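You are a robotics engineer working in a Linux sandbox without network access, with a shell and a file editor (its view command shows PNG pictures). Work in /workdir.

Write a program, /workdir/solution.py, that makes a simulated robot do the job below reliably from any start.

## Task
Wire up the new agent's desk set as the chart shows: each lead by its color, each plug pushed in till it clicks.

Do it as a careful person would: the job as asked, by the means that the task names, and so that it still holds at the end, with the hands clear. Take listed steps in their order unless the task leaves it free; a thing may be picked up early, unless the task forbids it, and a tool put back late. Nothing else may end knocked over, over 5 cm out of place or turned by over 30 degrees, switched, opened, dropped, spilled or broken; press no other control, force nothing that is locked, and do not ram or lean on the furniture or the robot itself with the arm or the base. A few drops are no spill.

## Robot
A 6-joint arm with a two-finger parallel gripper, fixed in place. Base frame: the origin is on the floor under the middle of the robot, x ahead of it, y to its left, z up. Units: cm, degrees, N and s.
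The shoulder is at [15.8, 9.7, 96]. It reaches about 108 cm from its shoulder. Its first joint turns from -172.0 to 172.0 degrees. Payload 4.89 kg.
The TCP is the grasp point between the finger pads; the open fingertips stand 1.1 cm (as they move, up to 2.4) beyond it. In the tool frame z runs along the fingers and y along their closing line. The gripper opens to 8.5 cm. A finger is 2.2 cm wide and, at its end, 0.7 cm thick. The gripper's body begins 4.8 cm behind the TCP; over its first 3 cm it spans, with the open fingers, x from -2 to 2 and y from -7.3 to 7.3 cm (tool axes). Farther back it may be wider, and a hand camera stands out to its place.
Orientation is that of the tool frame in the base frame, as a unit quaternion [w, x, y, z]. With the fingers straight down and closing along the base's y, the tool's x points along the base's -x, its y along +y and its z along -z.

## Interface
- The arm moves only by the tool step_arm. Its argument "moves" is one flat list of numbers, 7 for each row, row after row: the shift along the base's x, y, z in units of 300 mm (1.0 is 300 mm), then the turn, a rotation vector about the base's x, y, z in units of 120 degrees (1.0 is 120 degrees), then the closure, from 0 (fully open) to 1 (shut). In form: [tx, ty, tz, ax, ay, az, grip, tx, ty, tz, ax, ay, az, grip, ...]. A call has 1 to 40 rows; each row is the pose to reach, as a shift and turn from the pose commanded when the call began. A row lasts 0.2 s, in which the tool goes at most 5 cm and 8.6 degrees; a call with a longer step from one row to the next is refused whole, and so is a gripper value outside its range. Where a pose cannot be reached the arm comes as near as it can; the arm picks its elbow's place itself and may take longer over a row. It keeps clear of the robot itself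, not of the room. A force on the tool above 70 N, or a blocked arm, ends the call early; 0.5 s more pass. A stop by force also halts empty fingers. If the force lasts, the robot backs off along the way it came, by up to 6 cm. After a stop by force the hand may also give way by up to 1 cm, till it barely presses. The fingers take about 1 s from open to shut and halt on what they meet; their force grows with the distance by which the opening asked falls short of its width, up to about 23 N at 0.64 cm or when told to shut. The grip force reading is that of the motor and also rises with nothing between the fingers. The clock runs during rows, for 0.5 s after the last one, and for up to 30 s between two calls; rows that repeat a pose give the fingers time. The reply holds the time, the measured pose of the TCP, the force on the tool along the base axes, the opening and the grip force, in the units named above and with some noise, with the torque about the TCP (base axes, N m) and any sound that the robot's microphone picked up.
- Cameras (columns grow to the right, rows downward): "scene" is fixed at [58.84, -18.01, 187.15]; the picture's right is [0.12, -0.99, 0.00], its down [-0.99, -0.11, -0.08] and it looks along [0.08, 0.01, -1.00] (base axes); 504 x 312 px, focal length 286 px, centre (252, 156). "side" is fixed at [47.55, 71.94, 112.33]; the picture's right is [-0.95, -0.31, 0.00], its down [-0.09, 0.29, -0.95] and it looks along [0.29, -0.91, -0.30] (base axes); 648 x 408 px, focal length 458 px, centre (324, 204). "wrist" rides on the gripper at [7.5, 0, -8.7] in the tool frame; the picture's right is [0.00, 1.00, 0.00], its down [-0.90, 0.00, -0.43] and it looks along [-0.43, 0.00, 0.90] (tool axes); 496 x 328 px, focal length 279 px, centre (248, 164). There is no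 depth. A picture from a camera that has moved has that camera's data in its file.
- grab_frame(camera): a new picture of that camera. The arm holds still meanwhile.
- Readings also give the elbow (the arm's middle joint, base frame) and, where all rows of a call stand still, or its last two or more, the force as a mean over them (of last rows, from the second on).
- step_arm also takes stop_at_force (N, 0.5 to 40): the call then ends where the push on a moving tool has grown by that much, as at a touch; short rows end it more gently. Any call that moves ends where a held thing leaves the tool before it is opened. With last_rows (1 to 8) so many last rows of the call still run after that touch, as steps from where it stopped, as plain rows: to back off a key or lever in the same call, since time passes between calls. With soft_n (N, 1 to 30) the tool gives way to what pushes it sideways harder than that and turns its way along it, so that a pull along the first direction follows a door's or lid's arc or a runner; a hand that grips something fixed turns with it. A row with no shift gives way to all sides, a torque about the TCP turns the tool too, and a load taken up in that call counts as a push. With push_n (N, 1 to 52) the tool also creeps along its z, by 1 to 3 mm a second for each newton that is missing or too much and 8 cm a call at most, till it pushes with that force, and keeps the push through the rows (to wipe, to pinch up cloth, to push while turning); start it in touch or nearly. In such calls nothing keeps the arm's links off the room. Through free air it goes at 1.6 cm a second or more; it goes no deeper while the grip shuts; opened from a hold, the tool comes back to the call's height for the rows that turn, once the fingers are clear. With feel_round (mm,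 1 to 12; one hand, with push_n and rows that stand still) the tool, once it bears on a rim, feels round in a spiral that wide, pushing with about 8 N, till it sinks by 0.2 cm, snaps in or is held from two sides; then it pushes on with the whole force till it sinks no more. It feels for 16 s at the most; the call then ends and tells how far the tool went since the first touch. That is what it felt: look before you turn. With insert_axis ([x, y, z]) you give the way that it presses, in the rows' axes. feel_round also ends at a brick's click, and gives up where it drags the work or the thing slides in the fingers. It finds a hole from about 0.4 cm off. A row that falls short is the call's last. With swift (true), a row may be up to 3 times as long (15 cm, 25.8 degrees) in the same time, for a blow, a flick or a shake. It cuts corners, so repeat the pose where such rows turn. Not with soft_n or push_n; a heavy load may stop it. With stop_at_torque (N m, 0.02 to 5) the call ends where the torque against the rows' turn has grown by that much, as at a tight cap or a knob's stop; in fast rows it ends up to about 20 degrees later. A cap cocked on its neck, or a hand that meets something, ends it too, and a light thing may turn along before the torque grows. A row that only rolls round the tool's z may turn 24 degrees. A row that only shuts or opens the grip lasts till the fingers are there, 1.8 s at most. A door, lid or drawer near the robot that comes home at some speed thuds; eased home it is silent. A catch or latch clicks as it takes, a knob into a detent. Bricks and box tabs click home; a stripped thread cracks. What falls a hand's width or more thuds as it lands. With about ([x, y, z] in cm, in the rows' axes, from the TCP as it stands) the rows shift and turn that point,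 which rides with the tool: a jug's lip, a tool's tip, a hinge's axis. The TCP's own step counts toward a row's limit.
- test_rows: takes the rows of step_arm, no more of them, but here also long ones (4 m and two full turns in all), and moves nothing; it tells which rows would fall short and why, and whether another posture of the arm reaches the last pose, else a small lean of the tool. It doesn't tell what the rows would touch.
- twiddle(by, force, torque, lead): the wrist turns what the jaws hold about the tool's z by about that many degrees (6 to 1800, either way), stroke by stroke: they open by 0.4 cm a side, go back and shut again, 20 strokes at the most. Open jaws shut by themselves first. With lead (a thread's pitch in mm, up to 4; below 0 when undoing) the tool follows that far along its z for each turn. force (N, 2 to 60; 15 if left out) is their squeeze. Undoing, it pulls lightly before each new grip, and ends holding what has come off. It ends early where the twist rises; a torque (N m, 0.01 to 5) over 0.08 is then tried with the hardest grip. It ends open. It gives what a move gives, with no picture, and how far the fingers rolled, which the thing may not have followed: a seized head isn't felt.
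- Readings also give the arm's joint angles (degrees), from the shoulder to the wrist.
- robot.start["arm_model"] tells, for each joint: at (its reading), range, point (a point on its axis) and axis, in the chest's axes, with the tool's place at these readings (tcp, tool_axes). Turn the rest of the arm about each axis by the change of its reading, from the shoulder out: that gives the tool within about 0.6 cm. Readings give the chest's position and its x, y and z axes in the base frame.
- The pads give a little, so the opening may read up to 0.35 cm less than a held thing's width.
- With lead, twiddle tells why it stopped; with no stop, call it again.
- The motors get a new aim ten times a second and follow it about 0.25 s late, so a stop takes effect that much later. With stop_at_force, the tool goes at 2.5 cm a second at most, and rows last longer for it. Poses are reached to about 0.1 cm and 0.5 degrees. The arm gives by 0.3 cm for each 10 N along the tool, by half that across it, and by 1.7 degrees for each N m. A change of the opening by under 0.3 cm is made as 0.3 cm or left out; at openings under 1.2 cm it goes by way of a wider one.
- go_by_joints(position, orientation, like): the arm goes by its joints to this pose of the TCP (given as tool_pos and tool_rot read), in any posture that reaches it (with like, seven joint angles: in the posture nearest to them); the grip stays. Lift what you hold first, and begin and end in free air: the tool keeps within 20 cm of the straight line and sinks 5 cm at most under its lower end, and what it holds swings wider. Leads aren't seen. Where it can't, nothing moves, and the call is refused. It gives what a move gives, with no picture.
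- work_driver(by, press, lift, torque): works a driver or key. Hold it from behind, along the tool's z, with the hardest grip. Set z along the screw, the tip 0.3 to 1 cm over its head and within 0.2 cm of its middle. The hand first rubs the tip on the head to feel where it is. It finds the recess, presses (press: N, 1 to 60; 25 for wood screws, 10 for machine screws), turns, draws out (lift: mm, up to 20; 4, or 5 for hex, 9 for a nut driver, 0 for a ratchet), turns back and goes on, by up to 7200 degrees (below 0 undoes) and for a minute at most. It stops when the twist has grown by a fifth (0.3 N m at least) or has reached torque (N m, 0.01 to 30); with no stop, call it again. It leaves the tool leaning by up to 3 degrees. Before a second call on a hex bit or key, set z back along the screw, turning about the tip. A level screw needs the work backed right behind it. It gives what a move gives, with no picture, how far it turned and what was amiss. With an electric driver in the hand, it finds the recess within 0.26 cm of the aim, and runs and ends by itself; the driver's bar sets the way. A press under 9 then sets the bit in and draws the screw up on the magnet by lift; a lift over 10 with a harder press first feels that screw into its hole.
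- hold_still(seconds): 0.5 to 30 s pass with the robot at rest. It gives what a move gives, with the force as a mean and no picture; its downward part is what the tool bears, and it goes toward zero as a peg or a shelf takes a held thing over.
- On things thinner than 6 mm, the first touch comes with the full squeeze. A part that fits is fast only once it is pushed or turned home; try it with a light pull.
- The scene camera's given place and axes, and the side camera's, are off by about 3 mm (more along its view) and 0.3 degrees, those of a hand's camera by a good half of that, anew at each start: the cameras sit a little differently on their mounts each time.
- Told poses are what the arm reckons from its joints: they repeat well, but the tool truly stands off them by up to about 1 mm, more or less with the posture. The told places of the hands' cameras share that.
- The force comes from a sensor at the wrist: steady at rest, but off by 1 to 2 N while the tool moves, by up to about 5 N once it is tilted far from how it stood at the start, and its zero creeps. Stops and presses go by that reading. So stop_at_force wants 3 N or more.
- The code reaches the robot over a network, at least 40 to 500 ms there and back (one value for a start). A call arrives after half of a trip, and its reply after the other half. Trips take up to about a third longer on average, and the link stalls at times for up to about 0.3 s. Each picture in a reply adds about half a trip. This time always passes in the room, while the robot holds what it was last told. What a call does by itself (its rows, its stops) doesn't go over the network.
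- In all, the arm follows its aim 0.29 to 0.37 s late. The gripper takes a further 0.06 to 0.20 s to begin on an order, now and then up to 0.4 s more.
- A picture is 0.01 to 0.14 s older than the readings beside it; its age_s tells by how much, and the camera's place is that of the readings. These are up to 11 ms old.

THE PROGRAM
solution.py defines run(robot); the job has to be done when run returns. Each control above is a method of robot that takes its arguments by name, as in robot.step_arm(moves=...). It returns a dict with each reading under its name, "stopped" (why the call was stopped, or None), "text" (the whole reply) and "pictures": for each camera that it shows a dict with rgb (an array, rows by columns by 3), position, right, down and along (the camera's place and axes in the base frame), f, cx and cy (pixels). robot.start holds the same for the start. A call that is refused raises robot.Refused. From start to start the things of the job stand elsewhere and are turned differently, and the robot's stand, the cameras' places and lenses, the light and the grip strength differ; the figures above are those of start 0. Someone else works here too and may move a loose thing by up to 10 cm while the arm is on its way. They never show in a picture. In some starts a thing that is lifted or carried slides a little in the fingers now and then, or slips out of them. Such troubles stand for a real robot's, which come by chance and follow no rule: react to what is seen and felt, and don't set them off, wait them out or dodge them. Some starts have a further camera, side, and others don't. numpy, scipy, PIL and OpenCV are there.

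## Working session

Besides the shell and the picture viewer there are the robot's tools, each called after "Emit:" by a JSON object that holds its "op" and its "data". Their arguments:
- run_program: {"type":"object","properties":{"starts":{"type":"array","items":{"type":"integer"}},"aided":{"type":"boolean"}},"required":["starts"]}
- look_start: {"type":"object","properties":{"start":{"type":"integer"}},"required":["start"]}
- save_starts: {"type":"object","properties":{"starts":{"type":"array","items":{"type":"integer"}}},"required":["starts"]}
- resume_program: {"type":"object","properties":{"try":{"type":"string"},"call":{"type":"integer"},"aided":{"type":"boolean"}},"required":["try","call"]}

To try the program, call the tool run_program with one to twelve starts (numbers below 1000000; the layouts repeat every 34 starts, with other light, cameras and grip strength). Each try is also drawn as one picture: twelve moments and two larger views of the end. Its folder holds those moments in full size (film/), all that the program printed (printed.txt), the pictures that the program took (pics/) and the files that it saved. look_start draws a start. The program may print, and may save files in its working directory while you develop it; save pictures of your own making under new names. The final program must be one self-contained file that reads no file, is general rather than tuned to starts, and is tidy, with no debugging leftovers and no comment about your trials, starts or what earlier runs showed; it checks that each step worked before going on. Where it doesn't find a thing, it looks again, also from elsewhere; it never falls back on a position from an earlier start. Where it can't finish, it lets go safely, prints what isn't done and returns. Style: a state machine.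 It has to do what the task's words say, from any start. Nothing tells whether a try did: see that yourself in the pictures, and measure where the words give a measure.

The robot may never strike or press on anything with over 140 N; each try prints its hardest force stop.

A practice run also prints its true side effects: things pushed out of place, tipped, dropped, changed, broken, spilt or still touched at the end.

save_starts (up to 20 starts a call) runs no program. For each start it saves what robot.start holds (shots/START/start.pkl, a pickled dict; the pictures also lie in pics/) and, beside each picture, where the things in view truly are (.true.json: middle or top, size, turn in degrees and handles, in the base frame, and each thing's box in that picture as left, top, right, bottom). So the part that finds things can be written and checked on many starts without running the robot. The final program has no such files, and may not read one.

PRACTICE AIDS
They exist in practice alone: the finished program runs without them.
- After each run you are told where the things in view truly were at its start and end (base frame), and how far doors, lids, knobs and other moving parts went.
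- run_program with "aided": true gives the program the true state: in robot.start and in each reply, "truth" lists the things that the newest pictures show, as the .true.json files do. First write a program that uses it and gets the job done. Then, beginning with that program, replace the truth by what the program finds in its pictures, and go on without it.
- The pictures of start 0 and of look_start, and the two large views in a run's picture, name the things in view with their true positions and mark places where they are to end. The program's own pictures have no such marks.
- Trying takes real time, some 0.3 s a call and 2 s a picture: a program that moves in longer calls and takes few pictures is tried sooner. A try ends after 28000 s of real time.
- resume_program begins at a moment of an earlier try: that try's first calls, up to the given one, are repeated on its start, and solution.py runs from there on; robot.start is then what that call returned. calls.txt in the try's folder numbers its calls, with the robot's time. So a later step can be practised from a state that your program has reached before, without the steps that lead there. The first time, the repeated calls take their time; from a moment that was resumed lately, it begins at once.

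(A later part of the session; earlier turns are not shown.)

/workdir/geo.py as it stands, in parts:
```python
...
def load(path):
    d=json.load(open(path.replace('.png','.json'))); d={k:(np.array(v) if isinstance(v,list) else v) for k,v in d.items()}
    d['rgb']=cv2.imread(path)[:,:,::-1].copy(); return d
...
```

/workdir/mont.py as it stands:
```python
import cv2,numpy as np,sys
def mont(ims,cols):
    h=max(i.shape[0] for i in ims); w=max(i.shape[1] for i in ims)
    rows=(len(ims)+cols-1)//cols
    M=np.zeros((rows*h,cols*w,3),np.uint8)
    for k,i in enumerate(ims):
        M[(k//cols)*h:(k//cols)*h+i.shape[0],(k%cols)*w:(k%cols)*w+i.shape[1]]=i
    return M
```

```bash
cd /workdir && cat orv.py endv.py pw.py; python endv.py 035 424560 100382 314351 503250; ls runs/035_start424560 runs/035_start424560/film; head -c 1500 runs/035_start100382/calls.txt
```

```text
"""orv.py RUN : for each try the last close-ups of the two orange ports"""
import sys,glob,json,cv2,numpy as np
from mont import mont
ims=[]
for d in sorted(glob.glob(f'runs/{sys.argv[1]}_start*')):
    fs=sorted(glob.glob(d+'/pics/*_wrist.json')); P=np.array([json.load(open(f))['position'] for f in fs])
    last=range(len(fs)-16,len(fs)); low=[i for i in last if P[i,2]<95]
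    y0=min(P[i,1] for i in low)
    for y in (y0+16.2,y0):
        i=[i for i in low if abs(P[i,1]-y)<1.0][-1]
        im=cv2.imread(fs[i][:-4]+'png')[::-1,::-1]; im=(255*(im/255)**.8).astype(np.uint8)
        im=cv2.resize(im[40:220,178:318],(160,206),interpolation=cv2.INTER_CUBIC); cv2.putText(im,d.split('start')[1],(3,200),0,.5,(255,255,255),1); ims.append(im)
cv2.imwrite('v/b.png',mont(ims,8))
"""endv.py RUN start ... : the last wrist pictures (end check) at the two orange ports, and the end view"""
import sys,cv2,numpy as np
from mont import mont
ims=[]
for s in sys.argv[2:]:
    im=cv2.imread(f'runs/{sys.argv[1]}_start{s}/film.png')[700:1000,657:1262].copy()
    cv2.putText(im,s,(3,20),0,.7,(0,0,0),2); ims.append(im)
cv2.imwrite('v/b.png',mont(ims,2))
"""pw.py RUN_start from to : wrist pictures of a final-build run"""
import sys,glob,cv2,numpy as np
from mont import mont
fs=sorted(glob.glob(f'runs/{sys.argv[1]}/pics/*_wrist.png'))
ids=[int(a) for a in sys.argv[2:]]
ims=[]
for k in ids:
    im=cv2.imread(fs[k])[::-1,::-1]; im=(255*(im/255)**.8).astype(np.uint8); im=cv2.resize(im,(330,218),interpolation=cv2.INTER_AREA)
    cv2.putText(im,str(k),(3,212),0,.6,(255,255,255),2); ims.append(im)
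cv2.imwrite('v/a.png',mont(ims,min(4,len(ims)))); print(len(fs))
runs/035_start424560:
calls.txt
film
film.png
pics
printed.txt
solution.py

runs/035_start424560/film:
00_0s.png
01_38s.png
02_72s.png
03_116s.png
04_174s.png
05_241s.png
06_394s.png
07_555s.png
08_732s.png
09_857s.png
10_1001s.png
11_1168s.png
1 2.9 s step_arm
2 3.1 s grab_frame
3 8.6 s step_arm
4 8.8 s grab_frame
5 9.2 s test_rows
6 12.6 s step_arm
7 12.8 s grab_frame
8 13.0 s test_rows
9 14.8 s step_arm
10 15.0 s grab_frame
11 15.2 s test_rows
12 17.2 s step_arm
13 17.4 s grab_frame
14 17.6 s test_rows
15 19.6 s step_arm
16 19.8 s grab_frame
17 20.1 s test_rows
18 21.9 s step_arm
19 22.1 s grab_frame
20 22.7 s test_rows
21 22.9 s test_rows
22 23.1 s test_rows
23 23.2 s test_rows
24 23.4 s test_rows
25 23.6 s test_rows
26 23.8 s test_rows
27 24.2 s test_rows
28 24.3 s test_rows
29 24.5 s test_rows
30 24.7 s test_rows
31 24.9 s test_rows
32 25.1 s test_rows
33 27.1 s step_arm
34 27.2 s grab_frame
35 28.2 s test_rows
36 30.6 s step_arm
37 30.8 s grab_frame
38 31.7 s test_rows
39 34.4 s step_arm
40 34.5 s grab_frame
41 36.3 s test_rows
42 38.7 s step_arm
43 41.7 s step_arm
44 43.8 s step_arm
45 44.8 s step_arm
46 49.1 s step_arm
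47 50.5 s step_arm
48 50.7 s test_rows
49 53.3 s step_arm
50 53.5 s grab_frame
51 54.5 s test_rows
52 57.0 s step_arm
53 57.1 s grab_frame
54 58.1 s test_rows
55 60.8 s step_arm
56 61.0 s grab_frame
57 62.9 s test_rows
58 66.9 s step_arm
59 67.0 s grab_frame
60 67.7 s test_rows
61 69.5 s step_arm
62 69.7 s grab_frame
63 71.4 s step_arm
64 71.6 s test_rows
65 71.8 s test_rows
66 73.0 s step_arm
67 74.9 s step_arm
68 77.3 s step_arm
69 79.3 s step_arm
70 81.4 s step_arm
71 93.8 s step_arm
72 94.0 s grab_frame
73 95.5 s step_arm
74 96.7 s step_arm
75 97.9 s step_arm
76 101.1 s step_arm
77 104.1 
```

View /workdir/v/b.png

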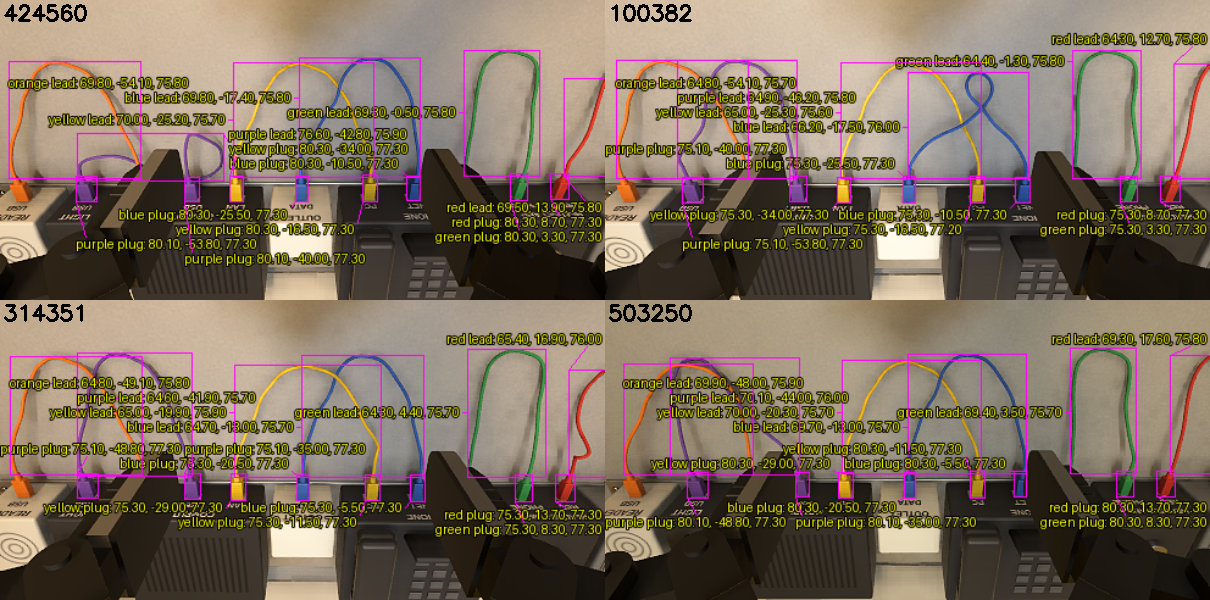

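```bash
cd /workdir && python orv.py 035; for s in 100382 424560 314351; do ls runs/035_start$s/pics | grep -c wrist.png; done; head -c 1200 runs/035_start100382/printed.txt; ls runs/035_start100382/pics | tail -4
```

```text
122
114
198
All twelve plugs have clicked home.
664_wrist.json
664_wrist.png
666_wrist.json
666_wrist.pngTraceback (most recent call last):
  File "/workdir/orv.py", line 10, in <module>
    i=[i for i in low if abs(P[i,1]-y)<1.0][-1]
      ~~~~~~~~~~~~~~~~~~~~~~~~~~~~~~~~~~~~~^^^^
IndexError: list index out of range
```

View /workdir/v/b.png

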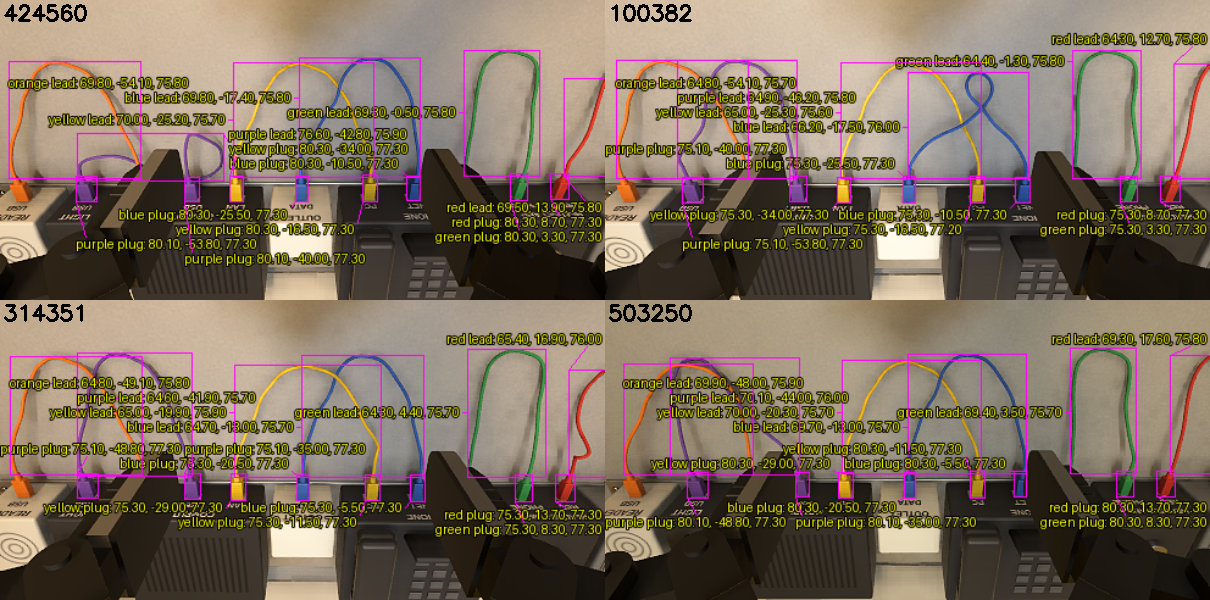

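```bash
cd /workdir && sed -i 's/len(fs)-16/len(fs)-36/' orv.py && python - <<'E'
import glob,json,numpy as np
for s in ('424560','314351','100382'):
    fs=sorted(glob.glob(f'runs/035_start{s}/pics/*_wrist.json')); P=np.array([json.load(open(f))['position'] for f in fs])
    print(s,len(fs)); print([(i,)+tuple(np.round(P[i],1)) for i in range(len(fs)-22,len(fs))].__repr__().replace('np.float64',''))
E
python orv.py 035
```

```text
424560 114
[(92, (55.2), (-23.5), (106.8)), (93, (55.1), (4.5), (106.9)), (94, (50.8), (-58.6), (88.2)), (95, (52.2), (-49.7), (89.2)), (96, (67.7), (-40.0), (85.8)), (97, (68.7), (-40.1), (89.1)), (98, (68.8), (-40.0), (89.2)), (99, (68.8), (-40.0), (89.2)), (100, (68.8), (-40.0), (89.2)), (101, (68.7), (-45.9), (89.2)), (102, (68.8), (-46.0), (89.2)), (103, (68.8), (-53.8), (89.2)), (104, (68.8), (-62.1), (89.2)), (105, (68.8), (-62.2), (89.3)), (106, (68.7), (-34.0), (89.0)), (107, (68.8), (-25.6), (89.0)), (108, (68.8), (-16.4), (89.1)), (109, (68.8), (-10.5), (89.0)), (110, (68.7), (-4.5), (89.1)), (111, (68.8), (3.4), (89.2)), (112, (68.7), (8.7), (89.1)), (113, (68.8), (16.5), (89.2))]
314351 198
[(176, (66.6), (4.1), (88.2)), (177, (70.2), (-4.2), (89.2)), (178, (50.1), (9.4), (106.9)), (179, (66.6), (4.0), (88.3)), (180, (70.3), (-4.2), (89.2)), (181, (63.0), (12.2), (89.3)), (182, (50.2), (9.4), (106.8)), (183, (66.6), (4.3), (88.2)), (184, (70.3), (-3.9), (89.2)), (185, (62.9), (12.6), (89.3)), (186, (50.1), (9.4), (106.9)), (187, (50.1), (9.4), (106.8)), (188, (50.2), (9.3), (106.9)), (189, (63.7), (8.2), (89.1)), (190, (63.8), (0.5), (89.2)), (191, (63.8), (-5.5), (89.1)), (192, (63.7), (-11.6), (89.0)), (193, (63.8), (-20.6), (89.1)), (194, (63.8), (-29.0), (89.0)), (195, (50.1), (9.4), (106.8)), (196, (44.4), (7.1), (88.3)), (197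, (42.4), (15.9), (89.2))]
100382 122
[(100, (44.5), (-25.2), (89.1)), (101, (50.1), (-23.7), (106.9)), (102, (45.4), (-16.8), (88.2)), (103, (45.5), (-7.9), (89.2)), (104, (62.2), (-10.4), (85.5)), (105, (50.2), (-23.6), (106.8)), (106, (62.0), (-14.0), (88.3)), (107, (69.5), (-19.0), (89.2)), (108, (54.5), (-9.0), (89.3)), (109, (62.2), (-25.5), (85.7)), (110, (63.7), (-25.5), (88.9)), (111, (63.7), (-34.2), (88.9)), (112, (63.7), (-40.1), (89.2)), (113, (63.8), (-46.0), (89.2)), (114, (63.8), (-53.8), (89.2)), (115, (63.8), (-62.2), (89.1)), (116, (63.8), (-16.6), (89.0)), (117, (63.7), (-10.5), (89.0)), (118, (63.8), (-4.5), (89.1)), (119, (63.7), (3.2), (89.2)), (120, (63.8), (8.7), (89.1)), (121, (63.7), (16.5), (89.0))]Traceback (most recent call last):
  File "/workdir/orv.py", line 10, in <module>
    i=[i for i in low if abs(P[i,1]-y)<1.0][-1]
      ~~~~~~~~~~~~~~~~~~~~~~~~~~~~~~~~~~~~~^^^^
IndexError: list index out of range
```

View /workdir/v/b.png

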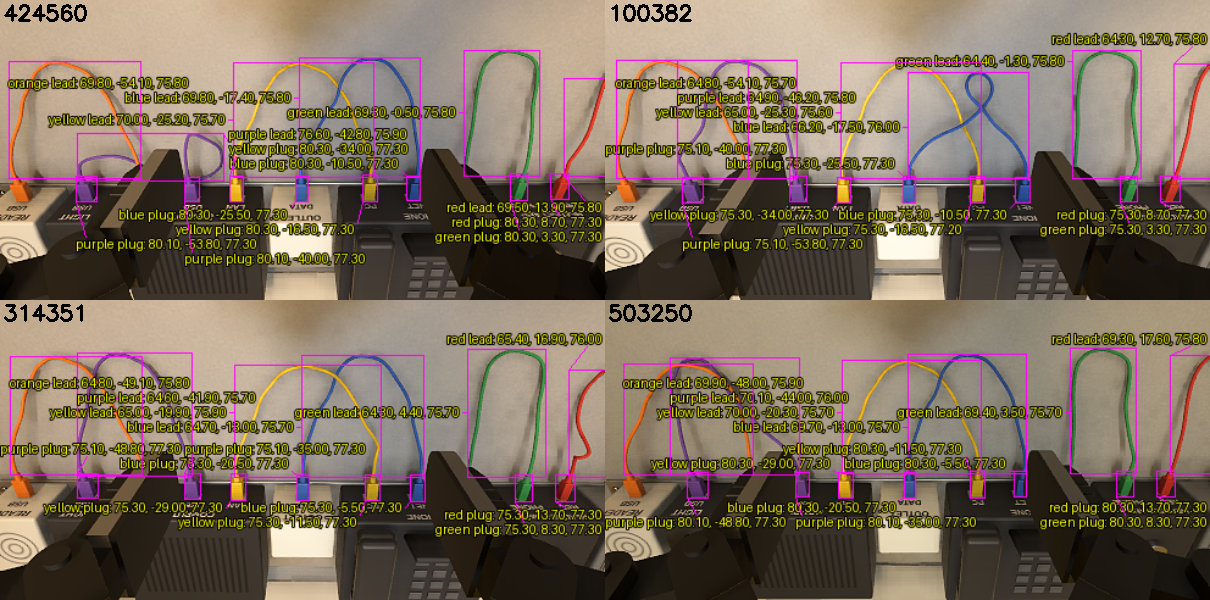

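```bash
cd /workdir && python - <<'E'
import glob,json,numpy as np
s='314351'
fs=sorted(glob.glob(f'runs/035_start{s}/pics/*_wrist.json')); P=np.array([json.load(open(f))['position'] for f in fs])
for i in range(len(fs)):
    print(i,fs[i].split('/')[-1][:4].strip('_'),*np.round(P[i]).astype(int),end=' | ')
E
cat src/c_plan.py
```

```text
0 000 30 -31 117 | 1 002 33 -20 114 | 2 005 43 -21 106 | 3 008 56 16 90 | 4 012 56 1 90 | 5 015 56 -17 90 | 6 018 56 -35 90 | 7 022 56 -51 90 | 8 037 50 -47 107 | 9 041 50 -19 107 | 10 044 50 9 107 | 11 057 50 9 107 | 12 061 50 -19 107 | 13 064 50 -47 107 | 14 068 64 -18 88 | 15 072 60 -26 89 | 16 084 62 -6 86 | 17 095 50 -19 107 | 18 098 50 9 107 | 19 1006 62 14 86 | 20 1023 64 14 89 | 21 1025 64 8 89 | 22 1027 64 0 89 | 23 1029 64 -6 89 | 24 102 50 -47 107 | 25 1031 64 -12 89 | 26 1033 64 -21 89 | 27 1035 64 -29 89 | 28 1037 64 -35 89 | 29 1039 64 -41 89 | 30 1041 64 -49 89 | 31 1043 64 -57 89 | 32 1045 64 21 89 | 33 105 63 -20 88 | 34 109 57 -27 89 | 35 121 62 -21 86 | 36 131 50 -19 107 | 37 135 50 -47 107 | 38 138 50 9 107 | 39 151 50 -47 107 | 40 154 50 -19 107 | 41 157 50 9 107 | 42 161 59 -54 88 | 43 164 55 -46 89 | 44 176 63 -35 86 | 45 186 50 -47 107 | 46 189 50 -19 107 | 47 192 50 9 107 | 48 195 63 -47 88 | 49 199 58 -54 89 | 50 210 63 -49 86 | 51 220 50 -47 107 | 52 223 50 -18 107 | 53 226 50 9 107 | 54 230 46 -46 88 | 55 233 44 -37 89 | 56 245 63 -57 86 | 57 254 50 -47 107 | 58 257 50 -19 107 | 59 261 50 9 107 | 60 264 55 -48 88 | 61 267 46 -48 89 | 62 278 63 -41 86 | 63 288 50 -19 107 | 64 291 50 9 107 | 65 302 50 9 107 | 66 305 50 -19 107 | 67 308 44 -6 88 | 68 311 46 2 89 | 69 322 62 -29 86 | 70 332 50 9 107 | 71 335 56 -12 88 | 72 338 47 -11 89 | 73 355 50 9 107 | 74 359 51 -11 88 | 75 362 45 -5 89 | 76 379 50 9 107 | 77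 382 50 -19 107 | 78 385 58 -12 88 | 79 388 53 -5 89 | 80 391 64 -19 89 | 81 402 50 -19 107 | 82 405 50 9 107 | 83 408 58 -12 88 | 84 411 53 -5 89 | 85 414 64 -19 89 | 86 425 50 -19 107 | 87 428 50 9 107 | 88 431 58 -12 88 | 89 434 53 -5 89 | 90 437 64 -19 89 | 91 447 50 -19 107 | 92 450 50 9 107 | 93 454 52 11 88 | 94 457 54 20 89 | 95 467 62 8 86 | 96 477 50 9 107 | 97 480 50 -19 107 | 98 483 52 5 88 | 99 486 61 8 89 | 100 489 44 1 89 | 101 500 62 0 85 | 102 509 50 9 107 | 103 512 50 -19 107 | 104 515 58 -12 88 | 105 518 52 -5 89 | 106 521 64 -19 89 | 107 532 50 -19 107 | 108 535 50 9 107 | 109 538 58 -12 88 | 110 541 53 -5 89 | 111 544 63 -19 89 | 112 554 50 -19 107 | 113 557 50 9 107 | 114 560 58 -12 88 | 115 563 53 -5 89 | 116 566 63 -19 89 | 117 577 50 -19 107 | 118 580 50 9 107 | 119 583 58 -12 88 | 120 586 53 -5 89 | 121 589 63 -19 89 | 122 599 50 -19 107 | 123 602 50 9 107 | 124 605 58 -13 88 | 125 608 53 -5 89 | 126 612 64 -20 89 | 127 622 50 -19 107 | 128 625 50 9 107 | 129 628 58 -12 88 | 130 631 52 -4 89 | 131 634 63 -19 89 | 132 644 50 -19 107 | 133 647 50 9 107 | 134 651 54 -8 88 | 135 654 45 -7 89 | 136 669 62 21 86 | 137 678 50 -19 107 | 138 681 62 6 88 | 139 684 69 0 89 | 140 698 50 9 107 | 141 701 50 -19 107 | 142 704 62 6 88 | 143 707 69 -1 89 | 144 710 56 12 89 | 145 722 50 9 107 | 146 725 50 -19 107 | 147 728 57 -11 88 | 148 731 52 -4 89 | 149 742 62 -11 86 | 150 751 50 9 107 | 151 754 63 6 88 | 152 757 69 -1 89 | 153 760 56 12 89 | 154 773 50 9 107 | 155 776 62 6 88 | 156 779 69 -1 89 | 157 782 56 12 89 | 158 794 50 9 107 | 159 797 62 6 88 | 160 800 69 -1 89 | 161 810 50 9 107 | 162 814 62 6 88 | 163 817 69 0 89 | 164 827 50 9 107 | 165 830 63 6 88 | 166 833 69 0 89 | 167 836 56 12 89 | 168 846 50 9 107 | 169 849 63 6 88 | 170 852 69 0 89 | 171 865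 50 9 107 | 172 868 63 6 88 | 173 871 69 0 89 | 174 874 56 12 89 | 175 890 50 10 107 | 176 895 67 4 88 | 177 898 70 -4 89 | 178 911 50 9 107 | 179 915 67 4 88 | 180 918 70 -4 89 | 181 921 63 12 89 | 182 932 50 9 107 | 183 936 67 4 88 | 184 939 70 -4 89 | 185 942 63 13 89 | 186 960 50 9 107 | 187 963 50 9 107 | 188 966 50 9 107 | 189 968 64 8 89 | 190 970 64 0 89 | 191 972 64 -6 89 | 192 974 64 -12 89 | 193 976 64 -21 89 | 194 978 64 -29 89 | 195 989 50 9 107 | 196 992 44 7 88 | 197 995 42 16 89 | 

# ---------------------------------------------------------------- planning

PITCHES = (18.0, 25.0, 32.0, 40.0, 48.0)  # the steep ones reach farther; at the last the camera just clears the table
SKIMMING, LOW_GRIP, HIGH_GRIP, CARRYING = 0.08, 0.12, 0.5, 6.0  # heights of the fingertips over the table
BEHIND_LOOPS = -19.5  # a plug that lies farther from the devices is clear of the cords that are plugged in
NEAR_PLUG = 3.0  # a cord that crosses within so much of a plug would be caught on it
HOOK_END, REARMOST = -38.5, -23.5  # how far back a lead's loop, and a plug, may be drawn

Grip = namedtuple("Grip", "pose opening on_cord cost")


def hand_over(frame, height, pitch, ahead=0.0):
    """The pose whose nearly shut fingertips stand at a height over a frame's origin."""
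    back = 2.42 * np.sin(np.radians(pitch)) + 0.1 - max(pitch - PITCHES[0], 0.0) / 90.0
    return Pose(*frame.to_base((ahead - back, 0.0, height + fingertip_drop(pitch))), frame.yaw, pitch)


def carried_along(pose, old, new):
    """Where a hand's pose goes when the plug that it holds goes from an old frame to a new one."""
    position = new.to_base(old.from_base(pose.position))
    return Pose(*position, wrap(pose.yaw + new.yaw - old.yaw), pose.pitch, pose.roll)


def seating_pose(grip_pose, plug, port):
    """The hand's pose at which a plug, taken from the table at grip_pose, sits home in its port."""
    hand = carried_along(grip_pose, plug.frame, Frame((0.0, 0.0, -plug.kind.height / 2 - plug.lift)))
    lever = Rotation.from_euler("y", plug.tilt, degrees=True).apply(hand.position)
    return Pose(*(seated_middle(port) + (0.0, 0.0, 0.05) + lever), hand.yaw, hand.pitch - plug.tilt, hand.roll)


def pose_at_port(port, pitch):
    """The hand's pose at which the fingers cover both sides of a plug that sits home in a port."""
    return hand_over(Frame(seated_middle(port)), -port.kind.height / 2 - 0.35, pitch, -0.15)


def hand_is_clear(pose, opening, plugged):
    """Whether the hand keeps off the devices, their plate, the chart and the plugs that are in."""
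    x, y, z = (pose.position + hand_points(opening) @ pose.axes.T).T
    limit = np.select([z < DEVICE_FOOT, z < DEVICE_TOP + 0.5, z < 19.0], [-1.1, -0.25, 0.5], 7.0)
    struck = (x > limit) & (y > PORTS[-1].y - 7.0) & (y < PORTS[0].y + 7.0)
    for port in plugged:
        struck |= (x > -BODY - RELIEF - 0.5) & (abs(y - port.y) < port.kind.width / 2 + 0.3) & (z < PORT_HEIGHT + 1.0)
    return not struck.any()


def way_down_is_clear(pose, opening, plugged):
    return all(hand_is_clear(pose.moved(up=up), opening, plugged) for up in (0.0, 2.5, 5.0))


def under_fingers(table, image, frame, ahead, inner, outer):
    """How much of the ground that each finger sweeps is taken up."""
    return [table.share_within(image, frame, (ahead - 1.25, ahead + 1.2), (side * inner, side * outer), 0.3)
            for side in (-1.0, 1.0)]


def plugs_in_the_way(plugs, frame, ahead, outer):
    """Whether any of the plugs lies where the fingers come down."""
    for plug in plugs:
        line = plug.along(np.linspace(-BODY / 2 - 0.5, BODY / 2 + plug.kind.tip - 0.3, 9))
        x, y, _ = frame.from_base(np.column_stack([line, np.zeros(len(line))])).T
        if np.any((abs(x - ahead) < 1.1 + plug.kind.width / 2) & (abs(y) < outer + plug.kind.width / 2)):
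            return True
    return False


def crossings(plug, table, length):
    """How far behind a plug's middle other cords lie over it, or over so much of its cord."""
    foreign, backs = table.foreign(plug.colour), np.arange(-0.7, 2.4, 0.5)
    places = [(Frame((*plug.along(-back), 0.0), plug.yaw), plug.kind.height if back < 1.5 else CORD) for back in backs]
    places += [(frame, CORD) for frame in table.cord(plug, length)]
    return [backs[0] + 0.5 * number for number, (frame, height) in enumerate(places)
            if table.share_within(foreign, frame, (-0.25, 0.25), (-0.1, 0.1), height) > 0.3]


def body_grips(plug, table, others, plugged):
    """The ways to take a plug by its body, the best first."""
    beside, half, grips = table.beside(plug), plug.kind.width / 2, []
    foreign, crossed = table.foreign(plug.colour), bool(crossings(plug, table, NEAR_PLUG))
    for ahead in (0.0, -0.35, -0.7, 0.2):
        on_top = table.share_within(foreign, plug.frame, (max(ahead - 1.2, -1.1), min(ahead + 1.2, 1.1)),
                                    (0.2 - half, half - 0.2), plug.kind.height + 0.1)
        for gap in (0.6, 0.35):
            outer = half + gap + 0.85
            if plugs_in_the_way(others, plug.frame, ahead, outer):
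                continue
            taken = max(under_fingers(table, beside, plug.frame, ahead, half + 0.1, outer))
            crowded = taken > 0.03
            cost = 0.6 * abs(ahead) + (0.6 - gap) + crowded * (4.6 + 3.0 * taken) + 7.0 * (crossed or on_top > 0.1)
            for pitch in PITCHES:
                pose = hand_over(plug.frame, HIGH_GRIP if crowded else LOW_GRIP, pitch, ahead)
                if way_down_is_clear(pose, 2 * (half + gap), plugged):
                    grips.append(Grip(pose, 2 * (half + gap), False, cost + (pitch - PITCHES[0]) / 20.0))
    return sorted(grips, key=lambda grip: grip.cost)


def cord_grips(plug, table, others, plugged):
    """The ways to take a plug by its cord, the best first."""
    grips, crossed = [], max(crossings(plug, table, NEAR_PLUG), default=0.0)
    for number, frame in list(enumerate(table.cord(plug, 12.0)))[2:]:
        if frame.origin[0] < TABLE_FRONT + 2.0 or plugs_in_the_way(others, frame, 0.0, 1.5):
            continue
        taken = max(under_fingers(table, table.clutter, frame, 0.0, 0.45, 1.5))
        taken += table.share_within(table.foreign(plug.colour), frame, (-1.2, 1.2), (-0.3, 0.3), 0.3)
        cost = 4.0 + 0.1 * number + 20.0 * taken + 7.0 * (BODY / 2 + RELIEF + 0.5 * number < crossed)
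        for pitch in (6.0, 18.0, 32.0):
            pose = hand_over(frame, SKIMMING, pitch)
            if way_down_is_clear(pose, 1.6, plugged):
                grips.append(Grip(pose, 1.6, True, cost + pitch / 30.0))
    return sorted(grips, key=lambda grip: grip.cost)


def expected_cord(first, second):
    """Points along a cord that joins two plugs."""
    ends = [plug.along(-BODY / 2 - RELIEF) for plug in (first, second)]
    t = np.linspace(0.0, 1.0, 40)[:, None]
    for pull in np.arange(2.0, 26.0):
        near, far = (plug.along(-BODY / 2 - RELIEF - pull) for plug in (first, second))
        curve = (1 - t) ** 3 * ends[0] + 3 * t * (1 - t) ** 2 * near + 3 * t ** 2 * (1 - t) * far + t ** 3 * ends[1]
        if np.linalg.norm(np.diff(curve, axis=0), axis=1).sum() > CORD_LENGTH - 2 * RELIEF:
            break
    return curve


def plug_in(port, colour):
    return Plug(colour, port.kind, *seated_middle(port)[:2], 0.0)


def loop_between(ports):
    """The outline of the ground over which the cord between two ports hangs."""
    loop = expected_cord(*(plug_in(port, None) for port in ports))
    return np.vstack([(0.0, ports[0].y), loop, (0.0, ports[1].y)]).astype(np.float32)


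def in_loop(place, loop):
    return cv2.pointPolygonTest(loop, (float(place[0]), float(place[1])), True) > -3.0


def lies_in_loop(plugs, loop):
    """Whether a part of a loose lead lies in a loop."""
    return any(in_loop(place, loop) for place in [plug.place for plug in plugs] + list(expected_cord(*plugs)))


def trouble_of_pull(plugs, ports):
    """The cost of drawing a lead back: by how far it has to go, and how far from its ports it then lies."""
    x, y = np.mean([plug.place for plug in plugs], axis=0)
    return 5.0 + 0.1 * x + 0.1 * abs(y - np.mean([port.y for port in ports]))


def next_move(ends, ports):
    """The sighting and port to begin with, so that the lead's two ends never cross, which would twist the cord."""
    if len(ends) == 1:
        return ends[0], min(ports, key=lambda port: abs(port.y - ends[0].plug.y))
    first, second = (end.plug for end in ends)
    way = heading(first.yaw) + heading(second.yaw) + (0.3, 0.0, 0.0)
    left, right = ends if way[0] * (first.y - second.y) > way[1] * (first.x - second.x) else ends[::-1]
    if ports[0].y - right.plug.y > left.plug.y - ports[1].y:
        return left, ports[0]
    return right, ports[1]


def leg_points(plug, table):
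    """Points 0.5 cm apart along the first 14 cm of a plug's cord, straight on where it isn't seen."""
    frames = [Frame((*plug.along(-BODY / 2 - RELIEF), 0.0), plug.yaw)] + table.cord(plug, 14.0)
    unseen = [frames[-1].to_base((-0.5 * k, 0.0, 0.0)) for k in range(1, 30 - len(frames))]
    return np.array([frame.origin for frame in frames] + unseen)


def hook_path(ends):
    """Frames from within a loose lead's loop to behind it; none if the fingers would catch another cord there."""
    legs = [leg_points(*end) for end in ends]
    middle, gaps = np.mean(legs, axis=0), np.linalg.norm(legs[0] - legs[1], axis=1)
    ahead = middle[0] - middle[-1]
    yaw = float(np.clip(np.degrees(np.arctan2(ahead[1], ahead[0])), -45.0, 45.0))
    frames = [Frame(point, yaw) for point in middle]
    frames += [Frame((x, middle[-1][1], 0.0)) for x in np.arange(HOOK_END, middle[-1][0] - 1.0, 1.5)[::-1]]

    def taken(images, frame):
        return max(table.share_within(image, frame, (-1.6, 1.6), (-1.2, 1.2), height)
                   for (_, table), image in zip(ends, images) for height in (0.3, 1.5))

    foreign, clutter = [table.foreign(plug.colour) for plug, table in ends], [table.clutter for _, table in ends]
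    first = max([number + 1 for number, frame in enumerate(frames) if taken(foreign, frame) > 0.02], default=0)
    entries = [(20.0 * taken(clutter, frames[number]) + max(3.6 - gaps[number], 0.0) + 0.02 * abs(number - 20), number)
               for number in range(first, 27)]
    cost, entry = min(entries, default=(np.inf, 0))
    return frames[entry:len(middle):3] + frames[len(middle):] if cost < 1.5 else []


def clear_spot(near, colour, table, port, others, plugged, loops):
    """A frame on the table where a plug can be laid down and taken again by its body."""
    taken, spots = table.foreign(colour), []
    for x in np.arange(-6.0, -21.5, -1.0):
        for y in np.arange(-14.0, 14.1, 1.0) + near.y:
            spot = Frame((x, y, 0.0))
            pose = hand_over(spot, LOW_GRIP, PITCHES[0])
            if plugs_in_the_way(others, spot, 0.0, 3.0) or not way_down_is_clear(pose, 3.0, plugged):
                continue
            unseen = 1.0 - table.share_within(table.shown, spot, (-3.0, 3.0), (-2.6, 2.6), 0.3)
            cost = 60.0 * table.share_within(taken, spot, (-3.0, 3.0), (-2.6, 2.6), 0.3) + 5.0 * unseen
            cost += 1.2 * any(in_loop((x, y), loop) for loop in loops)
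            cost += 0.3 * max(abs(y - port.y) - max(abs(near.y - port.y), 8.0), 0.0)  # the cord may reach no farther
            spots.append((cost + 0.08 * np.hypot(x - near.x, y - near.y) + 0.04 * np.hypot(x + 7.0, y - port.y), x, y))
    return Frame((*min(spots)[1:], 0.0)) if spots else Frame((-12.0, near.y, 0.0))
```

```bash
cd /workdir && for f in orv.py pw.py; do sed -i "s/sorted(glob.glob(\(.*\)_wrist\.\(json\|png\)'))/sorted(glob.glob(\1_wrist.\2'),key=lambda f:int(f.split('\/')[-1].split('_')[0]))/" $f; done; grep -n sorted orv.py pw.py
cat > pn.py <<'E'
"""pn.py RUN_start n... : wrist pictures by file number"""
import sys,glob,cv2,numpy as np
from mont import mont
ims=[]
for k in sys.argv[2:]:
    im=cv2.imread(f'runs/{sys.argv[1]}/pics/{int(k):03d}_wrist.png')[::-1,::-1]; im=(255*(im/255)**.8).astype(np.uint8)
    cv2.putText(im,str(k),(3,320),0,.6,(255,255,255),2); ims.append(im)
cv2.imwrite('v/a.png',mont(ims,min(3,len(ims))))
E
python pn.py 035_start314351 335 359 385 388 391 628 728 681 754; python orv.py 035
```

```text
orv.py:5:for d in sorted(glob.glob(f'runs/{sys.argv[1]}_start*')):
orv.py:6:    fs=sorted(glob.glob(d+'/pics/*_wrist.json'),key=lambda f:int(f.split('/')[-1].split('_')[0])); P=np.array([json.load(open(f))['position'] for f in fs])
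pw.py:4:fs=sorted(glob.glob(f'runs/{sys.argv[1]}/pics/*_wrist.png'),key=lambda f:int(f.split('/')[-1].split('_')[0]))
```

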